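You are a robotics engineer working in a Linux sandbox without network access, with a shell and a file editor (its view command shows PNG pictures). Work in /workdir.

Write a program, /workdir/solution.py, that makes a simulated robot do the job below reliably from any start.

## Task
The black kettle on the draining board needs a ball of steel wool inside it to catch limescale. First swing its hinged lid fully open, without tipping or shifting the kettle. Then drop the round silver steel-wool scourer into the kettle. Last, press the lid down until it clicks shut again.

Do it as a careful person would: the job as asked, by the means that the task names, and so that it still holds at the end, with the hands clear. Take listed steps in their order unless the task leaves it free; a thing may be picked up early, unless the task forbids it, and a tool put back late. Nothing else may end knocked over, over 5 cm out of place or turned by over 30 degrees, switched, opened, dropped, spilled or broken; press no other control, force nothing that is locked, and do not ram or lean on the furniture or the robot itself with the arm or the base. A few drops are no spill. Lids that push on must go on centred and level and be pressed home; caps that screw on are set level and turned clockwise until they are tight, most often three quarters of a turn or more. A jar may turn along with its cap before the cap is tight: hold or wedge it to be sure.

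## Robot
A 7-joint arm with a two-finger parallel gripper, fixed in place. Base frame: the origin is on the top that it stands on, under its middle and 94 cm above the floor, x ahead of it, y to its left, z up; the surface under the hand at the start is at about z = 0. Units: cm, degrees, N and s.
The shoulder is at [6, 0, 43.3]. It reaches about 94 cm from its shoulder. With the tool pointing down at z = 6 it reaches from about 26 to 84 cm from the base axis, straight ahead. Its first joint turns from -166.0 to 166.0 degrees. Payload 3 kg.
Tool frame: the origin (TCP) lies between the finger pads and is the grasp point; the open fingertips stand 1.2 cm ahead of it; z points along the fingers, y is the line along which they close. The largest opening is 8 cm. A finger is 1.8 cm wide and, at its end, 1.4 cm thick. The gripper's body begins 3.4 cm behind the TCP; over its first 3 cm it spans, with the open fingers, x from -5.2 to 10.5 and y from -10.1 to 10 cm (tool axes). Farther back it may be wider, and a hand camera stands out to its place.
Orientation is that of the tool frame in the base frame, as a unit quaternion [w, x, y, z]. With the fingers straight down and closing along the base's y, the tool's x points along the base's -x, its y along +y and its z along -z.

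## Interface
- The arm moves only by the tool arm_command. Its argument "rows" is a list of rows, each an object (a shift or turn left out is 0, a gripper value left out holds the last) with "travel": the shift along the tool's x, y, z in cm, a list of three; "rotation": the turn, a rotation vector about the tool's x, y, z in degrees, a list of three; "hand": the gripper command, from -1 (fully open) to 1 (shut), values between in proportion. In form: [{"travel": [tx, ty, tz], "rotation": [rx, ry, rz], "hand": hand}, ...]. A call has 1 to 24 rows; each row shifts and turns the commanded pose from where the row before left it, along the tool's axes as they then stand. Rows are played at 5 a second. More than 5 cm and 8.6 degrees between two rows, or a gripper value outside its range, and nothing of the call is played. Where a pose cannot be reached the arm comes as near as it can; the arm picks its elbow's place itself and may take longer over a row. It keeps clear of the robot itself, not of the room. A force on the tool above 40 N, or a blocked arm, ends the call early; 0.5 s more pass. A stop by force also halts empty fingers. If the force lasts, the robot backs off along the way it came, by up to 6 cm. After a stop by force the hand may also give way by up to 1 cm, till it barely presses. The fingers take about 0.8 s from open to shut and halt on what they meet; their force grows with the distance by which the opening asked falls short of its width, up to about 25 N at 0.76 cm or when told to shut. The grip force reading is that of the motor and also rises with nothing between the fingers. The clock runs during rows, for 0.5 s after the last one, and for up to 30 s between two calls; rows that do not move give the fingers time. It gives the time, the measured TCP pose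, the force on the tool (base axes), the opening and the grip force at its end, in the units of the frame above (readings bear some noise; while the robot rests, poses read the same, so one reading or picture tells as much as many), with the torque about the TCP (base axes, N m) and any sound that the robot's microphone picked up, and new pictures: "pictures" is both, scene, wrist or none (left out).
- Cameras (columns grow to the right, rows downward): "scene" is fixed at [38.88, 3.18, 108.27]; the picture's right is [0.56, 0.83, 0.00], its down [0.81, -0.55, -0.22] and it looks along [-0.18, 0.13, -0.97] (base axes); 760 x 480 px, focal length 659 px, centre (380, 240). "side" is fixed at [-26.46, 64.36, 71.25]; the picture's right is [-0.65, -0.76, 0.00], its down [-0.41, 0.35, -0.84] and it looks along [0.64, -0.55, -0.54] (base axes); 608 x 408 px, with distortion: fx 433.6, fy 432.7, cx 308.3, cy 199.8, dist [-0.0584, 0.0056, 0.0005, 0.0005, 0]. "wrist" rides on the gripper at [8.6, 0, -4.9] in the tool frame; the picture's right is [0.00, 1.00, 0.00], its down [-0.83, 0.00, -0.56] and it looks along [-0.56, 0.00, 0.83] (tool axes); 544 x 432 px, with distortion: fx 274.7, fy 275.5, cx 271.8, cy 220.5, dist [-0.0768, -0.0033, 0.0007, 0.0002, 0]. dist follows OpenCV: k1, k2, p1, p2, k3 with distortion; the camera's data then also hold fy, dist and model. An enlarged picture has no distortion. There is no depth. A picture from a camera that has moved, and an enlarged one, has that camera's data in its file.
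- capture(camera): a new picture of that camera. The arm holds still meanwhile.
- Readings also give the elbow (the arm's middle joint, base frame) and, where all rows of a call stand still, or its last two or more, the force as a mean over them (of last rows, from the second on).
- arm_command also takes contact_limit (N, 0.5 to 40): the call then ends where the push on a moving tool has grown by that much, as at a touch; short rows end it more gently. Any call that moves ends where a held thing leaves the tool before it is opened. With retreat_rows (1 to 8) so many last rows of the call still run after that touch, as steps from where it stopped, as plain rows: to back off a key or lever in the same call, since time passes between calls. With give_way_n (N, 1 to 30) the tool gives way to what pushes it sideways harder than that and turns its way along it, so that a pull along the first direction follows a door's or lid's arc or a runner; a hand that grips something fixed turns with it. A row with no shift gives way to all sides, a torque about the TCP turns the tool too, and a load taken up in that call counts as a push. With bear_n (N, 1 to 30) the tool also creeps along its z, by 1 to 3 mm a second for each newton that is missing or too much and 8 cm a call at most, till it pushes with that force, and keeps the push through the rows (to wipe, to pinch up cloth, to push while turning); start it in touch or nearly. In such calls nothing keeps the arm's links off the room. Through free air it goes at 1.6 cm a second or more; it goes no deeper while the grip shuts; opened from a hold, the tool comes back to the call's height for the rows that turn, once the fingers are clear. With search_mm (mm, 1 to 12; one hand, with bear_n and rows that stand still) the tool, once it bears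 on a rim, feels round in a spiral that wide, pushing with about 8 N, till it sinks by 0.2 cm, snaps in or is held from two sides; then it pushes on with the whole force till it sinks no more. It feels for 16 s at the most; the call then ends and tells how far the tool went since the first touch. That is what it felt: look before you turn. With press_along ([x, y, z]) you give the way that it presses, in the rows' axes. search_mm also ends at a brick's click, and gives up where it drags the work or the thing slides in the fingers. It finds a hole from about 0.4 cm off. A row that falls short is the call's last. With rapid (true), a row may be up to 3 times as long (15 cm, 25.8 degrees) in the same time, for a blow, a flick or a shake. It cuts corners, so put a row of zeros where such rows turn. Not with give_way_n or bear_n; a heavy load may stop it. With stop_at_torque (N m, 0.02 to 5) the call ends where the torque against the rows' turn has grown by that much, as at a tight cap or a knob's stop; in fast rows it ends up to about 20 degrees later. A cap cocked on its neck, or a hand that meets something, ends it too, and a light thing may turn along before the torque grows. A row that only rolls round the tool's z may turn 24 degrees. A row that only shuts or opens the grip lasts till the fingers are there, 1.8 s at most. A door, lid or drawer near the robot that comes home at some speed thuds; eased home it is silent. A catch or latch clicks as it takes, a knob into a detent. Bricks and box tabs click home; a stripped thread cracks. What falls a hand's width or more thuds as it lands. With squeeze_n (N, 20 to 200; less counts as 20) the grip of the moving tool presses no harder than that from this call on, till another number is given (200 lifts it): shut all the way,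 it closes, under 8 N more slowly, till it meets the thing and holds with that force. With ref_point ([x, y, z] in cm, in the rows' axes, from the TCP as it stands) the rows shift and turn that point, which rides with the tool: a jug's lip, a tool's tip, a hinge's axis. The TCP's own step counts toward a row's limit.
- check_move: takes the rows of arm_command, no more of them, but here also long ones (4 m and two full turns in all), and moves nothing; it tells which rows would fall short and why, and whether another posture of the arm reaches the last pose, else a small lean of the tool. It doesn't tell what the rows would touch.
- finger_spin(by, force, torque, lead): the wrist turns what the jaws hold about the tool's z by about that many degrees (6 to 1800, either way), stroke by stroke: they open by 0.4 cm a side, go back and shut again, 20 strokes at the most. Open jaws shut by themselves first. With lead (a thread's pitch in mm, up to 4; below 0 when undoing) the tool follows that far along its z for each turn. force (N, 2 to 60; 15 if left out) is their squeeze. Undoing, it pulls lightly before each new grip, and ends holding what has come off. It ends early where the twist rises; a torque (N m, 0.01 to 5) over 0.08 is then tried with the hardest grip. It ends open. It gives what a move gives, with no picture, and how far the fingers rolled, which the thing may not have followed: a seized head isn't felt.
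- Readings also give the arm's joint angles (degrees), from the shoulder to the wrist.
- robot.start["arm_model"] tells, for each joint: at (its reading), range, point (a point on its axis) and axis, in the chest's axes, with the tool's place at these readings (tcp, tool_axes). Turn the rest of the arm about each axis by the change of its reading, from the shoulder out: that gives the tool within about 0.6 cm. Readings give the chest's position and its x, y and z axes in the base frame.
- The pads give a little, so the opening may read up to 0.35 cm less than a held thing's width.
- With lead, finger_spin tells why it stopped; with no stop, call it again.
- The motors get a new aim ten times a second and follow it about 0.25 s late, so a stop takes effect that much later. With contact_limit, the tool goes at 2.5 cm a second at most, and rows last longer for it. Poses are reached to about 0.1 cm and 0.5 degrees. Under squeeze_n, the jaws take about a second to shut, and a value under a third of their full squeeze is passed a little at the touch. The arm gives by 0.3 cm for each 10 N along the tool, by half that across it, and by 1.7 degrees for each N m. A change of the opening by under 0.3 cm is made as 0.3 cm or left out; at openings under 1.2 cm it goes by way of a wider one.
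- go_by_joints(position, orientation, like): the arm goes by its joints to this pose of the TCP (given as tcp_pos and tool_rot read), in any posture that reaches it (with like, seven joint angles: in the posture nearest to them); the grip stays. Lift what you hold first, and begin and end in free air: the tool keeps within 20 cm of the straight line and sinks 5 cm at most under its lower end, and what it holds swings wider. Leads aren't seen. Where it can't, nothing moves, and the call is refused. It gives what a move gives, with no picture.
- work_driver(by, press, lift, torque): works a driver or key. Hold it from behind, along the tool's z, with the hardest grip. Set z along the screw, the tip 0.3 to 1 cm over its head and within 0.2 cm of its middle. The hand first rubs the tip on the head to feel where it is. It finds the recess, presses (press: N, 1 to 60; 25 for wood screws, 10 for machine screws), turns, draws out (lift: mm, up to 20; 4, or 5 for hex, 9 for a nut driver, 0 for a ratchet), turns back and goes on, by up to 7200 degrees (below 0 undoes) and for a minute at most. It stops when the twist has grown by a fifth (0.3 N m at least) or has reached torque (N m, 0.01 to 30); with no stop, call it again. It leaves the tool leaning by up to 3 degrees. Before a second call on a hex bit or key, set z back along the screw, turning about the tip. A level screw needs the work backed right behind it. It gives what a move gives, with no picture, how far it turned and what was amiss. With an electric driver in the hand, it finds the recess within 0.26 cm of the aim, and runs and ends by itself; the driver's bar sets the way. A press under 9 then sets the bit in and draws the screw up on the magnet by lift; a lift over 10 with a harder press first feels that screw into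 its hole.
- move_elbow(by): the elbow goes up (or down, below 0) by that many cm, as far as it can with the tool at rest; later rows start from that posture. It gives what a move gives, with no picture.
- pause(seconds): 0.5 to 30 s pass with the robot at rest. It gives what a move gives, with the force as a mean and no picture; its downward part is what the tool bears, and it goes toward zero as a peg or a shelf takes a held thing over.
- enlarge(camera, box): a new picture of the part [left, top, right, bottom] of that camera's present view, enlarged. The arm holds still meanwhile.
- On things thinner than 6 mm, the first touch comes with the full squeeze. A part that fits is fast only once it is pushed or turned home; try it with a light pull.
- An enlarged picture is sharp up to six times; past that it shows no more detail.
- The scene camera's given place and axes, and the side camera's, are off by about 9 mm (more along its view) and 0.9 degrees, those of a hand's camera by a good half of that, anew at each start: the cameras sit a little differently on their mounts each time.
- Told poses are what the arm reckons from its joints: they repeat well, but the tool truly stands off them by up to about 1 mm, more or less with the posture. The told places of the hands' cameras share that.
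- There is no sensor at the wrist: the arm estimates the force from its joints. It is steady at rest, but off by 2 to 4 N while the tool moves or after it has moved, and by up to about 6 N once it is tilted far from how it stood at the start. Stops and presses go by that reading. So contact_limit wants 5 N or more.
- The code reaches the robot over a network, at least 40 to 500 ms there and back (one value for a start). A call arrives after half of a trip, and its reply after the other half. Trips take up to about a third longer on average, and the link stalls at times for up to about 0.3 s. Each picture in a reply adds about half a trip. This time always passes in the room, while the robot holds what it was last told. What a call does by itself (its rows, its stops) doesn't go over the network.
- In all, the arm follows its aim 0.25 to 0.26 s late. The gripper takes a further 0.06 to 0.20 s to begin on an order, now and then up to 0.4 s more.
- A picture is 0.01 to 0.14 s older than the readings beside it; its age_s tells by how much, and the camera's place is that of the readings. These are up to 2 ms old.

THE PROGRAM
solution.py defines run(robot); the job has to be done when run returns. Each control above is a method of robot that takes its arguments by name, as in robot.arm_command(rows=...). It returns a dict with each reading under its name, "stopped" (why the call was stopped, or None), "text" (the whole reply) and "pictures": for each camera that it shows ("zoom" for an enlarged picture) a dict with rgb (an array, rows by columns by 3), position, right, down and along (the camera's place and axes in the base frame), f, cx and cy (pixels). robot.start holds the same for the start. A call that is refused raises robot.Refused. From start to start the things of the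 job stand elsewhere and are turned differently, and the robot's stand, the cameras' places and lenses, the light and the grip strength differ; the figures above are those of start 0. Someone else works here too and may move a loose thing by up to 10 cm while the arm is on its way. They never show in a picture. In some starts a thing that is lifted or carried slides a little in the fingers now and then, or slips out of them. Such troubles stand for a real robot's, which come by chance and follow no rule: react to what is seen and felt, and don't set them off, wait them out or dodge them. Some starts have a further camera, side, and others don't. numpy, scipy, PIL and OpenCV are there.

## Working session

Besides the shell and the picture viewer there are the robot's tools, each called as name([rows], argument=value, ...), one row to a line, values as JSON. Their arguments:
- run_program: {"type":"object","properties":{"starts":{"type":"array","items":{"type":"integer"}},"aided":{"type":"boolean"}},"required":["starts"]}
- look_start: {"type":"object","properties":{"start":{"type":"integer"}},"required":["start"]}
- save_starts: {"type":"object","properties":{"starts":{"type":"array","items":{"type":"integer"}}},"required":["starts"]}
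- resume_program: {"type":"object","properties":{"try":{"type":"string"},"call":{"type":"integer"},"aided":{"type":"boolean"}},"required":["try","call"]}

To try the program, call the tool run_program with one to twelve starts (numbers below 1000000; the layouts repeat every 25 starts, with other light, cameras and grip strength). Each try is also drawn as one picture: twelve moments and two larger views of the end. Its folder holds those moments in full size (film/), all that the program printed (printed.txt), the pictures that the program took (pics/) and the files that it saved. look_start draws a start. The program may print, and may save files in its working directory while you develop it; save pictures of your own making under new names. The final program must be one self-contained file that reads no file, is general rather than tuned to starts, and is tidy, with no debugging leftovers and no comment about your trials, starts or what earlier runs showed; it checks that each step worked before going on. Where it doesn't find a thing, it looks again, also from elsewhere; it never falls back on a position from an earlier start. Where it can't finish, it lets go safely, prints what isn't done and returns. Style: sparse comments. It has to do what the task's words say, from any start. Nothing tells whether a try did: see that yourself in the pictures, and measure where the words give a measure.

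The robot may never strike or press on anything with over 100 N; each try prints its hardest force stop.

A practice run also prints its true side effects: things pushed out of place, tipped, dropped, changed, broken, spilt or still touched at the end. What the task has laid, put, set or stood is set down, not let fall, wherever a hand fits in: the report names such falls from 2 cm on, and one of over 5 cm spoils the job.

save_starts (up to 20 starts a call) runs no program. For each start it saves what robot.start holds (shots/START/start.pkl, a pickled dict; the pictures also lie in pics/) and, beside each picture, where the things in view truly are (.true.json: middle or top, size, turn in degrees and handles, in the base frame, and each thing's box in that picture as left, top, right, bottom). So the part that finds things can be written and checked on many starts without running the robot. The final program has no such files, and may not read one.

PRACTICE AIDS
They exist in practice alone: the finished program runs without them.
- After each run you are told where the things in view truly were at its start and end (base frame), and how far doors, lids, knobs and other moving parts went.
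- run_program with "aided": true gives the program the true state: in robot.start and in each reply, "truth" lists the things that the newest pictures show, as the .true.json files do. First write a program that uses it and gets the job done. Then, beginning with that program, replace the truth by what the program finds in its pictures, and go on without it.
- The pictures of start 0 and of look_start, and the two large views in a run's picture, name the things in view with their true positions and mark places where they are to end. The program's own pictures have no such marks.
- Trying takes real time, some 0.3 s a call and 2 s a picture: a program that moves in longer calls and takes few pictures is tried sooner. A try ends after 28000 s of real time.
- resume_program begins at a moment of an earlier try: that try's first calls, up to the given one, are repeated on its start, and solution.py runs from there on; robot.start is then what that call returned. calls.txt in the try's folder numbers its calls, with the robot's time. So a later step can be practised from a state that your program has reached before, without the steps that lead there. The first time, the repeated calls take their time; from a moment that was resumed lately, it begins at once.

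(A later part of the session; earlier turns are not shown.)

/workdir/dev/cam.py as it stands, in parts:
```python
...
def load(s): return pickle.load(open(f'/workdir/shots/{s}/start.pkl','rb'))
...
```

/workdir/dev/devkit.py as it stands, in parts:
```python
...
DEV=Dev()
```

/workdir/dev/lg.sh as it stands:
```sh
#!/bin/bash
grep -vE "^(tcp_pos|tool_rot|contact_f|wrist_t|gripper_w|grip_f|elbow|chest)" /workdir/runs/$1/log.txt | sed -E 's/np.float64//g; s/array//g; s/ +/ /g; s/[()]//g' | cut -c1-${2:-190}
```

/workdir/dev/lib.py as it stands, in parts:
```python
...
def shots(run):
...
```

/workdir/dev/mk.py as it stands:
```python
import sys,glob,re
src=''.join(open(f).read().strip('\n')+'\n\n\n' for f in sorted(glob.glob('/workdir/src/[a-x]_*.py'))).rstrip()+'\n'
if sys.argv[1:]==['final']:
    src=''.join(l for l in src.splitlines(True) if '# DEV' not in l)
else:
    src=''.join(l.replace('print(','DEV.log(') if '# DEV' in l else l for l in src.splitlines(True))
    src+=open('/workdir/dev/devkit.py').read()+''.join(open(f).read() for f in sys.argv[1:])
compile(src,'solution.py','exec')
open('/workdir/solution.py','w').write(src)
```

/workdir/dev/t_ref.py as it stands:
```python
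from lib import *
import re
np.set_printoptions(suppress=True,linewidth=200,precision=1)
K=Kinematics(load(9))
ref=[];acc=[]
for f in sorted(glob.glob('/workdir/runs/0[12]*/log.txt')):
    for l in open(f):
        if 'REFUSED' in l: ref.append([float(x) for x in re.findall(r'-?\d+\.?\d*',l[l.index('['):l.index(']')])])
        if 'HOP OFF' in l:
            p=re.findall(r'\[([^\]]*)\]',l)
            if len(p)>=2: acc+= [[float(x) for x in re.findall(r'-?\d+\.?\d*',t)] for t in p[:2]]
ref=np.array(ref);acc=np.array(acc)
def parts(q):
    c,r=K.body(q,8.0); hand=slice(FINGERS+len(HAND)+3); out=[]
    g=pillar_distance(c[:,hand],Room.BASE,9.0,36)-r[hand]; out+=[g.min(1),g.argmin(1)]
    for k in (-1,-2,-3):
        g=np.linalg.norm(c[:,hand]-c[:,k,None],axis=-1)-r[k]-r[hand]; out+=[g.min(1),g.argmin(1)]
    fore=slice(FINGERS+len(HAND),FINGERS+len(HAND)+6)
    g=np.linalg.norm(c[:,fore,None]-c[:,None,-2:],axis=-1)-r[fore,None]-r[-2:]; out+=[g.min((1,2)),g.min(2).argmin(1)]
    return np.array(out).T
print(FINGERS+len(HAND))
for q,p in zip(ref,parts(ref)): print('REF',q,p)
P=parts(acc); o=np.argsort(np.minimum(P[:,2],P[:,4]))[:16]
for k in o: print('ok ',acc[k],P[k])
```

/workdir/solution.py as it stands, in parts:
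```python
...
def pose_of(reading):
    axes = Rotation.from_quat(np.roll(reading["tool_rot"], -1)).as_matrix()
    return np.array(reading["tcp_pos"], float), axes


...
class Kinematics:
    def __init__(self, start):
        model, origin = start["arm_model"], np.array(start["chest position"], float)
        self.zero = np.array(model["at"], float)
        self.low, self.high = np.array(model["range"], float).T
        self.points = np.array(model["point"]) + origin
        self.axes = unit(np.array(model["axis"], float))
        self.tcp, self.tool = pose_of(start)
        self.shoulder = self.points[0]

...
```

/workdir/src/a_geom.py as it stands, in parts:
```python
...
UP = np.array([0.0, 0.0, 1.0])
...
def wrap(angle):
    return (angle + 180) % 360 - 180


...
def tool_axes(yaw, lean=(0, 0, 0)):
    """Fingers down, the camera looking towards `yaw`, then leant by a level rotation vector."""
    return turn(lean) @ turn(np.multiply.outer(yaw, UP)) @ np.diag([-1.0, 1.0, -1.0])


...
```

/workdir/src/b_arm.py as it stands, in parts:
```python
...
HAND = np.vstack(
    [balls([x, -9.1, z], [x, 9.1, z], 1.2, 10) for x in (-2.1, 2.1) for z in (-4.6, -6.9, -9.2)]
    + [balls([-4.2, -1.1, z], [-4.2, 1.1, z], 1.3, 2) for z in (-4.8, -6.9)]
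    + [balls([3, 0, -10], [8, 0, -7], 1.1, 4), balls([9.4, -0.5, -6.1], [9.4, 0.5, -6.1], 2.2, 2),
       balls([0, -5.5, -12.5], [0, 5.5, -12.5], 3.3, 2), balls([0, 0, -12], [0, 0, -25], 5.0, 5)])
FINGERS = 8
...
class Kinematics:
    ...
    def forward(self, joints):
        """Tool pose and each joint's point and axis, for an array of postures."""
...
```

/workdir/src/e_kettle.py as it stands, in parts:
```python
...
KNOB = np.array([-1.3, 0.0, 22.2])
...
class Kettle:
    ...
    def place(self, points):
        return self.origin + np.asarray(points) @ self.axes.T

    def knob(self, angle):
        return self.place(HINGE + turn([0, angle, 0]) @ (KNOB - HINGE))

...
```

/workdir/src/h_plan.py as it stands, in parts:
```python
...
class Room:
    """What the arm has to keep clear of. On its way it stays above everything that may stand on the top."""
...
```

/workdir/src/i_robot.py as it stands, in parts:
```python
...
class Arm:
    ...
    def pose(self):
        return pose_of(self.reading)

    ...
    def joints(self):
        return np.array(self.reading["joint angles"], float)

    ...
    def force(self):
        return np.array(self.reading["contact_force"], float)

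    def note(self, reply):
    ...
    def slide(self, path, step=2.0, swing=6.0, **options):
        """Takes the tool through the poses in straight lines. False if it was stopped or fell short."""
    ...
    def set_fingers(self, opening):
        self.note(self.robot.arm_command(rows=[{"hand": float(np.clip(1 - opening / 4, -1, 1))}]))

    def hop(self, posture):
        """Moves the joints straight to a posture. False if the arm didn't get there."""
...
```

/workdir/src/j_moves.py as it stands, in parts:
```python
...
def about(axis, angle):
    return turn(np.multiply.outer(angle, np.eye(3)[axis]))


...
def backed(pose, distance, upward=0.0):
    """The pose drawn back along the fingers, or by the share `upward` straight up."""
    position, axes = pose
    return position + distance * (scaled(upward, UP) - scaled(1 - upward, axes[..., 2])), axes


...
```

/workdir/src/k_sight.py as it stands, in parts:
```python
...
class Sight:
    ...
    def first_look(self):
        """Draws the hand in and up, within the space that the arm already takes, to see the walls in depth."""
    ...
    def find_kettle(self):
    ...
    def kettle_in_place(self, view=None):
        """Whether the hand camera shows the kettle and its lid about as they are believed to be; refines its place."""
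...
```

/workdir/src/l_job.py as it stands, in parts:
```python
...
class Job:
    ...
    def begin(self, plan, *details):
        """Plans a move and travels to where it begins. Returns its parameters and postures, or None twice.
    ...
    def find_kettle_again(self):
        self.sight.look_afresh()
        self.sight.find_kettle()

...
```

```bash
cd /workdir; dev/lg.sh 022_start134 260 | grep -nE "STOP|press|arc|knob|^=="; grep -v "^[0-9]* [0-9.]* s [a-z_]*$" runs/022_start134/calls.txt | head; tail -22 runs/022_start134/calls.txt | tr '\n' ';'
```

```text
3:search kettle [[ 3.2, -30.2, 0. ], [44.5, 9.8, 0. ]]
16:== opening the lid 22.7
20:knob 2.29 [-0.1 -2.1 0.6] [-91. -13. -4. 169. 4. 31. 19.]
21: arc 2.29 [1.1 4. 3.6] [0. 0.05 0.11] [-92. -6. -9. 148. 5. 53. 13.]
24:== dropping the scourer in 50.0
25:search scourer [[ 27.8, -29.2, 0. ], [31.5, 0.8, 0. ], [-54.8, 5.2, 0. ]]
40:search scourer [[ 31.5, -21. , 0. ], [43.5, 24.8, 0. ], [14.2, 42. , 0. ]]
65: STOP/HEARD None thud [3.39, -30.26, 28.52] [-0.7, 0.0, 0.7] 8.0
68:== pressing the lid shut 167.7
72:knob 2.29 [ 1.7 -0.4 0.9] [-67. -6. -35. 148. 1. 53. 16.]
73: arc 2.29 [-1.3 -1.1 2.1] [-0. -0.08 0.01] [-70. -16. -30. 169. -11. 32. 30.]
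74:plan plan_press [-113.4 4.3 1.7] [-89. -33. -7. 167. -5. 50. 23.] 7.5 1.5, 1.2
76: press [0.01 0.03 0.67] [-0.5 0.3 0.2]
77: press [0.01 0.04 0.57] [-0.5 0.9 0.2]
78: press [-0. 0.01 0.44] [0.1 1.3 0.2]
79: press [-0. 0.02 0.36] [-0.5 1. 1. ]
80: press [-0. 0.03 0.34] [-0.7 2.3 3.3]
81: press [0.02 0.04 0.33] [-0.6 3.7 6.6]
82: press [0.02 0.04 0.32] [-0.8 3.7 7.3]
83: press [0.02 0.05 0.29] [-0.4 5.2 9.2]
84: press [0.04 0.1 0.22] [-0.3 6.2 11.6]
85: press [0.04 0.11 0.17] [ 3.2 4.6 11.5]
86: STOP/HEARD stopped in row 2: the force on the tool passed its limit at 48 N the readings are from after the stop; the commanded pose is now the measured one click [3.7, -29.76, 24.0] [1.6, -2.2, 0.0] 0.43
87: press [0.07 0.15 0.05] [ 0.2 -1.4 0.1]
115 178.9 s arm_command;116 180.2 s arm_command;117 184.8 s arm_command;118 185.9 s arm_command;119 188.2 s arm_command;120 189.9 s arm_command;121 192.3 s go_by_joints;122 192.5 s capture;123 196.3 s arm_command;124 197.3 s arm_command;125 198.4 s arm_command;126 199.5 s arm_command;127 200.5 s arm_command;128 201.6 s arm_command;129 202.7 s arm_command;130 203.8 s arm_command;131 204.8 s arm_command;132 205.9 s arm_command;133 207.0 s arm_command;134 208.3 s arm_command;135 209.5 s pause;136 213.0 s arm_command;
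```

```bash
cd /workdir; for d in runs/01[2-9]_* runs/02[12]_*; do [ -f $d/log.txt ] || continue; r=$(basename $d); dev/lg.sh $r 400 | awk -v r=$r '/^plan plan_press/ {pl=$0; on=1} on && /STOP/ {s=$0; sub(/STOP.HEARD/,"",s); sub(/the readings.*one/,"",s); sub(/; the commanded.*got/,"",s); split(pl,a,"]"); sub(/plan plan_press/,"",a[1]); print substr(r,1,3) substr(r,10), a[1], "|", prev, "|", substr(s,1,120)} /^ press/ {prev=$0; sub(/ press/,"",prev)}'; done | sed -E 's/None click \[[^]]*\]//; s/, / /g' | cut -c1-200
```

```text
012105  [-16.2 -0.2 0.1 |  [0.17 0.04 0.12] [1.2 1.3 9.5] |    [0.0 1.3 12.6] 0.0
012113  [ -0.2 -12.5 -0.7 |  [-0.02 0.03 0.39] [-0.2 -2. 5.9] |    [-1.3 -1.1 8.8] 0.0
012119  [55.2 5.6 -0.7 |  [ 0.02 -0.05 0.28] [-5.7 2.9 8.4] |    [-6.3 5.6 10.0] 0.0
012121  [-60.4 2.1 -1.2 |  [-0. 0.03 0.2 ] [1. 3. 4.4] |    [4.5 1.5 7.1] 0.0
013109  [-97.2 4.8 -0.8 |  [-0.03 0.15 0.25] [ 1.4 5.8 17.4] |    [2.6 10.2 18.8] 0.0
013110  [-46. -2.3 -0.4 |  [0.03 0.02 0.31] [1.1 0.9 6. ] |    [6.3 3.3 8.4] 0.0
013114  [-54.8 0.2 -0.  |  [-0.02 -0.08 0.22] [ 0.6 -1.8 4.5] |    [1.1 -2.5 5.8] 0.0
013117  [11.5 -0.1 -0.2 |  [-0.03 0.05 0.14] [-7.8 -4.7 12.9] |    [-7.1 -5.7 14.3] 0.0
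013122  [-90.1 -9.7 -0.7 |  [0.09 0.08 0.33] [-1.4 -1.9 9.2] |    [-1.5 -2.3 10.9] 0.0
015101  [24.3 0. 0.3 |  [0.2 0.09 0.17] [-0.5 0.2 10.7] |   stopped in row 1: the force on the tool passed its limit at 66 N  click [26.26 33.05 23.89] [-1.1 -1.6 0.7] 1.0
015104  [-44.8 -12.8 -0.3 |  [0.05 0.05 0.4 ] [-1.9 0.3 12.1] |    [0.1 -3.3 15.3] 0.0
015109  [-91.8 4.4 0.2 |  [-0.03 0.1 0.16] [ 4. 8.8 15.8] |    [3.2 9.9 20.4] 0.0
015124  [-122.2 11.4 2.2 |  [-0.02 0.05 0.41] [-0.8 1.1 6.9] |    [1.2 3.1 9.5] 0.0
018102  [-63.3 0.4 -0.1 |  [0.06 0.01 0.12] [-0.5 0.7 8.4] |    [-1.0 1.5 9.3] 0.0
018107  [-45.2 0.5 -0.2 |  [ 0.08 -0.06 0.12] [-2.6 0.6 10.2] |    [-2.7 0.4 11.1] 0.0
018108  [33.7 -0.5 -0.1 |  [0.16 0.02 0.06] [ 4.3 -2.6 8.3] |    [4.0 -2.5 9.6] 0.0
018111  [65. -0.3 0.  |  [ 0.12 -0.06 0.1 ] [-3.1 -3. 9. ] |    [-2.5 -2.7 7.9] 0.0
018115  [-88. 3.1 -0.8 |  [0.07 0.19 0.11] [-1.5 5.1 9.8] |    [-1.2 4.9 9.8] 0.0
018116  [25. 7.2 3.6 |  [-0.01 0.03 0.2 ] [-4.2 0.2 10.6] |    [-5.9 1.0 10.3] 0.0
018118  [-13.5 0.2 -0.1 |  [ 0.14 -0.14 0.1 ] [0.3 0.7 5.4] |    [0.4 -0.4 7.2] 0.0
018120  [100.3 0.4 0.2 |  [-0.02 0.1 -0.01] [0.8 2.2 8.7] |    [0.1 1.7 8.8] 0.0
018123  [152.4 -0. 0.3 |  [-0.03 0.06 0.11] [-1.4 -4.3 12.4] |    [-3.9 -2.5 13.0] 0.0
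019115  [-78.8 3.4 -0.8 |  [0.03 0.09 0.17] [2.6 5.8 9.1] |    [2.2 6.3 9.2] 0.0
019123  [-20.5 0.2 0.2 |  [-0.02 0.04 0.06] [-5.3 -3.6 14.4] |    [-4.7 -2.1 14.9] 0.0
019130  [-17. -0.4 -0.  |  [0.12 0.01 0.1 ] [ 1.1 3.2 10. ] |    [0.7 3.1 10.2] 0.0
019131  [5.6 1. 0.2 |  [-0.03 0.08 0.09] [-4.4 0.5 12.4] |    [-5.0 0.9 13.5] 0.0
019134  [-109.2 4.6 0.7 |  [0.05 0.06 0.22] [ 1.4 5.4 12.7] |    [3.6 7.4 12.7] 0.0
019135  [-45.3 -4.8 -0.8 |  [0.11 0.02 0.13] [ 0.1 4.1 12.5] |    [-0.4 4.5 12.5] 0.0
019138  [ 0.3 -13.9 -0.5 |  [0.13 0.04 0.33] [-3.9 -1. 8.6] |    [-0.3 0.7 8.6] 0.0
019142  [ 1. 0.4 -0.  |  [-0.05 0.01 0.06] [-2.2 -4.7 12.7] |    [-5.6 -4.8 14.9] 0.0
019144  [49.5 5.7 -0.1 |  [-0.09 -0.01 0.18] [-5.3 -0.9 8.4] |    [-6.1 0.0 9.2] 0.0
019145  [89.5 0.2 -0.1 |  [0.04 0.1 0.07] [-2.2 2. 9.4] |    [-1.4 1.7 9.7] 0.0
019147  [-89.8 -9.6 0.4 |  [-0.05 -0.11 0.2 ] [ 1.3 -1.1 9.6] |    [1.1 -1.2 9.6] 0.0
019149  [ 87.6 -13.7 3.  |  [0.03 0.02 0.35] [ 2.2 6.7 12.8] |    [2.1 6.1 12.9] 0.0
021159  [-105.8 4.3 1.3 |  [-0.01 0.17 0.09] [-0.5 6.1 10.7] |    [-1.4 4.6 10.1] 0.0
022109  [-127. 4.7 1.5 |  [0.03 0.11 0.22] [ 2. 4.7 15. ] |    [1.3 5.6 14.7] 0.0
022134  [-113.4 4.3 1.7 |  [0.04 0.11 0.17] [ 3.2 4.6 11.5] |   stopped in row 2: the force on the tool passed its limit at 48 N  click [3.7 -29.76 24.0] [1.6 -2.2 0.0] 0.43
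02234  [-117.2 4. 1.9 |  [0.09 0.04 0.1 ] [ 0.7 6.9 14.3] |    [0.0 5.7 13.8] 0.0
02259  [-110.1 4.2 1.  |  [0.19 0.12 0.14] [ 2.3 7.1 17.4] |    [2.2 7.1 16.9] 0.0
02284  [-100.2 4.5 0.7 |  [0.09 0.15 0.28] [ 1. 5.3 12.5] |    [0.6 4.4 12.0] 0.0
```

```bash
cd /workdir/dev
cat > e11.py <<'E'

METHOD='A'; CYCLES=60
def run(robot):
    DEV.begin(robot); job=Job(robot); arm=job.arm; rng=np.random.default_rng(int(abs(robot.start['tcp_pos'][0])*100))
    job.sight.first_look(); job.sight.find_kettle()
    way,_=job.begin(plan_press); yaw0=way[0]; k=job.room.kettle
    if METHOD=='C': yaw0=yaw0+wrap(2*(k.yaw-yaw0))/2
    stops=0; out=[]
    try:
      for i in range(CYCLES):
        k=job.room.kettle; flat=tool_axes(yaw0)
        arm.slide([(k.knob(0)+8*UP,flat)],step=2,swing=8); arm.set_fingers(4.6)
        if i%2==0 and not job.sight.kettle_in_place(): job.find_kettle_again(); job.begin(plan_press); continue
        k=job.room.kettle
        arm.slide([(k.knob(0)+0.3*UP,flat)],step=1.5); arm.set_fingers(0)
        arm.slide([(k.knob(a)+0.3*UP,flat) for a in (2,4,6)],step=0.3); arm.set_fingers(4.6)
        axes=tool_axes(yaw0+rng.uniform(-35,35))@about(1,rng.normal(0,5))@about(0,rng.normal(0,2))
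        top=22.7 if METHOD=='A' else 20.6
        touch=backed((k.place([KNOB[0]+rng.normal(0,0.1),rng.normal(0,0.1),top]),axes),1.2)[0]
        if METHOD=='A': arm.slide([(touch+2*UP,axes)],step=1.5,swing=8); arm.set_fingers(0)
        arm.slide([(touch+0.9*UP,axes)],step=1.0,swing=8); arm.sounds=''; w=arm.opening; f0=arm.force; hit=None; fs=[]
        for n in range(30):
            if 'click' in arm.sounds or arm.force[2]-f0[2]>30 or arm.pose[0][2]<touch[2]-0.9: break
            r=robot.arm_command(rows=[{"travel": (-0.1*UP @ arm.pose[1] / 2).tolist()}] * 2, contact_limit=15); arm.note(r); fs.append(arm.force-f0)
            if r['stopped']: hit=r['stopped'][:75]
        out.append((n,'click' in arm.sounds,hit,round(arm.opening-w,2),round(arm.pose[0][2]-touch[2],2),np.abs(fs).max(0).round(1)))
        if hit or not out[-1][1] or abs(out[-1][3])>0.1 or i<4: print(i,*out[-1])
        arm.slide([(touch+4*UP,axes)],step=1.5)
    finally:
        print(METHOD,len(out),'presses; stops',sum(o[2] is not None for o in out),'no click',sum(not o[1] for o in out),'force',np.mean([o[5] for o in out],0).round(1),np.max([o[5] for o in out],0),'z',np.percentile([o[4] for o in out],[0,50,100]),'n',np.median([o[0] for o in out]))
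        open('log.txt','w').write('\n'.join(DEV.lines))
E
python3 mk.py e11.py
```

```text
(no output)
```

run_program(starts=[101,0], aided=true)

```text
start 101: the program ran to its end; ended at 1753 s after 1344 calls; force stops 0; side effects: none; picture: runs/023_start101/film.png
truly, at the start (base frame, cm): kettle lid middle [24.8, 31.7, 19.9], turned to -0.0 degrees (shut 0.0, open 82.0); steel scourer middle [-4.8, 45.4, 1.8], turned 89.0 degrees; kettle middle [22.6, 30.0, 9.8], turned -140.0 degrees; kitchen light switch middle [43.5, 44.1, 34.1], turned to 5.0 degrees (shut -5.0, open 5.0); washing-up liquid bottle flip lid middle [4.2, 64.7, 20.6], turned to 176.0 degrees (shut 0.0, open 185.0); washing-up liquid bottle cap middle [3.9, 67.6, 20.3], turned 6.0 degrees; kettle switch middle [14.6, 35.9, 2.2], turned to -0.0 degrees (shut 0.0, open 14.0)
truly, at the end (base frame, cm): kettle lid middle [24.8, 32.1, 19.9], turned to -0.0 degrees (shut 0.0, open 82.0); steel scourer middle [-4.8, 45.4, 1.8], turned 89.0 degrees; kettle middle [22.5, 30.5, 9.8], turned -146.0 degrees; kitchen light switch middle [43.5, 44.1, 34.1], turned to 5.0 degrees (shut -5.0, open 5.0); kettle switch middle [15.0, 37.1, 2.2], turned to 0.0 degrees (shut 0.0, open 14.0); washing-up liquid bottle flip lid middle [4.2, 64.7, 20.6], turned to 176.0 degrees (shut 0.0, open 185.0); washing-up liquid bottle cap middle [3.9, 67.6, 20.3], turned 6.0 degrees
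truly, parts that move: kettle lid turns from 0 (shut) to 82 (open) degrees: -0 at the start, -0 to 6.5 on the way, -0 at the end; kitchen light switch turns from -5 (shut) to 5 (open) degrees: 5 at the start, 5 to 5 on the way, 5 at the end; washing-up liquid bottle flip lid turns from 0 (shut) to 185 (open) degrees: 176 at the start, 176 to 176 on the way, 176 at the end; kettle switch turns from 0 (shut) to 14 (open) degrees: -0 at the start, -0 to -0 on the way, 0 at the end
0 13 True None 0.0 0.09 [ 3.4  2.  11. ]
1 11 True None 0.0 0.15 [ 2.9  2.5 10.3]
2 12 True stopped in row 2: the force on the tool changed by as much as was asked; th 0.0 -0.02 [1.5 2.  9.9]
3 12 True None 0.0 -0.05 [ 1.3  2.3 13.4]
A 60 presses; stops 1 no click 0 force [ 2.5  2.7 10.7] [ 5.4  6.  13.4] z [-0.05  0.05  0.21] n 12.0

start 0: the program ran to its end; ended at 1972 s after 1419 calls; force stops 1, the hardest at 42 N; side effects: none; picture: runs/023_start0/film.png
truly, at the start (base frame, cm): kettle lid middle [36.1, 10.0, 19.9], turned to -0.0 degrees (shut 0.0, open 82.0); steel scourer middle [29.1, 42.3, 1.8], turned 0.0 degrees; kettle middle [34.9, 12.6, 9.8], turned 118.0 degrees; washing-up liquid bottle flip lid middle [41.7, 42.7, 20.6], turned to 176.0 degrees (shut 0.0, open 185.0); washing-up liquid bottle cap middle [43.5, 45.0, 20.3], turned -39.0 degrees; kitchen light switch middle [58.4, -3.1, 34.1], turned to 5.0 degrees (shut -5.0, open 5.0); tap lever middle [82.2, 39.9, 31.0], turned to -0.0 degrees (shut 0.0, open 26.0); washing-up liquid bottle middle [43.5, 45.0, 10.2], turned -39.0 degrees
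truly, at the end (base frame, cm): kettle lid middle [37.1, 10.8, 19.9], turned to -0.0 degrees (shut 0.0, open 82.0); steel scourer middle [29.1, 42.3, 1.8], turned 0.0 degrees; kettle middle [35.8, 13.2, 9.8], turned 119.0 degrees; kitchen light switch middle [58.4, -3.1, 34.1], turned to 5.0 degrees (shut -5.0, open 5.0); kettle switch middle [43.0, 20.1, 2.2], turned to 0.0 degrees (shut 0.0, open 14.0); washing-up liquid bottle flip lid middle [41.7, 42.7, 20.6], turned to 176.0 degrees (shut 0.0, open 185.0); washing-up liquid bottle cap middle [43.5, 45.0, 20.3], turned -39.0 degrees; washing-up liquid bottle middle [43.5, 45.0, 10.2], turned -39.0 degrees
truly, parts that move: kettle lid turns from 0 (shut) to 82 (open) degrees: -0 at the start, -0 to 6.6 on the way, -0 at the end; washing-up liquid bottle flip lid turns from 0 (shut) to 185 (open) degrees: 176 at the start, 176 to 176 on the way, 176 at the end; kitchen light switch turns from -5 (shut) to 5 (open) degrees: 5 at the start, 5 to 5 on the way, 5 at the end; tap lever turns from 0 (shut) to 26 (open) degrees: -0 at the start, -0 to -0 on the way, -0 at the end; kettle switch turns from 0 (shut) to 14 (open) degrees: -0 at the start, -0 to -0 on the way, 0 at the end
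0 12 True None 0.0 0.0 [ 4.7  5.9 12.6]
1 14 True None 0.0 -0.03 [ 2.9  5.6 12. ]
2 14 True None 0.0 0.05 [ 2.7  3.6 10.9]
3 13 True None 0.0 0.11 [ 6.2  6.8 12.9]
22 14 True stopped in row 2: the force on the tool passed its limit at 42 N (the readi 0.0 0.01 [ 5.   3.5 13.1]
A 60 presses; stops 1 no click 0 force [ 3.1  5.7 13. ] [ 6.2 10.2 17. ] z [-0.03  0.06  0.12] n 13.0
```

```bash
cd /workdir; cat runs/023_*/printed.txt
```

```text
0 12 True None 0.0 0.0 [ 4.7  5.9 12.6]
1 14 True None 0.0 -0.03 [ 2.9  5.6 12. ]
2 14 True None 0.0 0.05 [ 2.7  3.6 10.9]
3 13 True None 0.0 0.11 [ 6.2  6.8 12.9]
22 14 True stopped in row 2: the force on the tool passed its limit at 42 N (the readi 0.0 0.01 [ 5.   3.5 13.1]
A 60 presses; stops 1 no click 0 force [ 3.1  5.7 13. ] [ 6.2 10.2 17. ] z [-0.03  0.06  0.12] n 13.0
0 13 True None 0.0 0.09 [ 3.4  2.  11. ]
1 11 True None 0.0 0.15 [ 2.9  2.5 10.3]
2 12 True stopped in row 2: the force on the tool changed by as much as was asked; th 0.0 -0.02 [1.5 2.  9.9]
3 12 True None 0.0 -0.05 [ 1.3  2.3 13.4]
A 60 presses; stops 1 no click 0 force [ 2.5  2.7 10.7] [ 5.4  6.  13.4] z [-0.05  0.05  0.21] n 12.0
```

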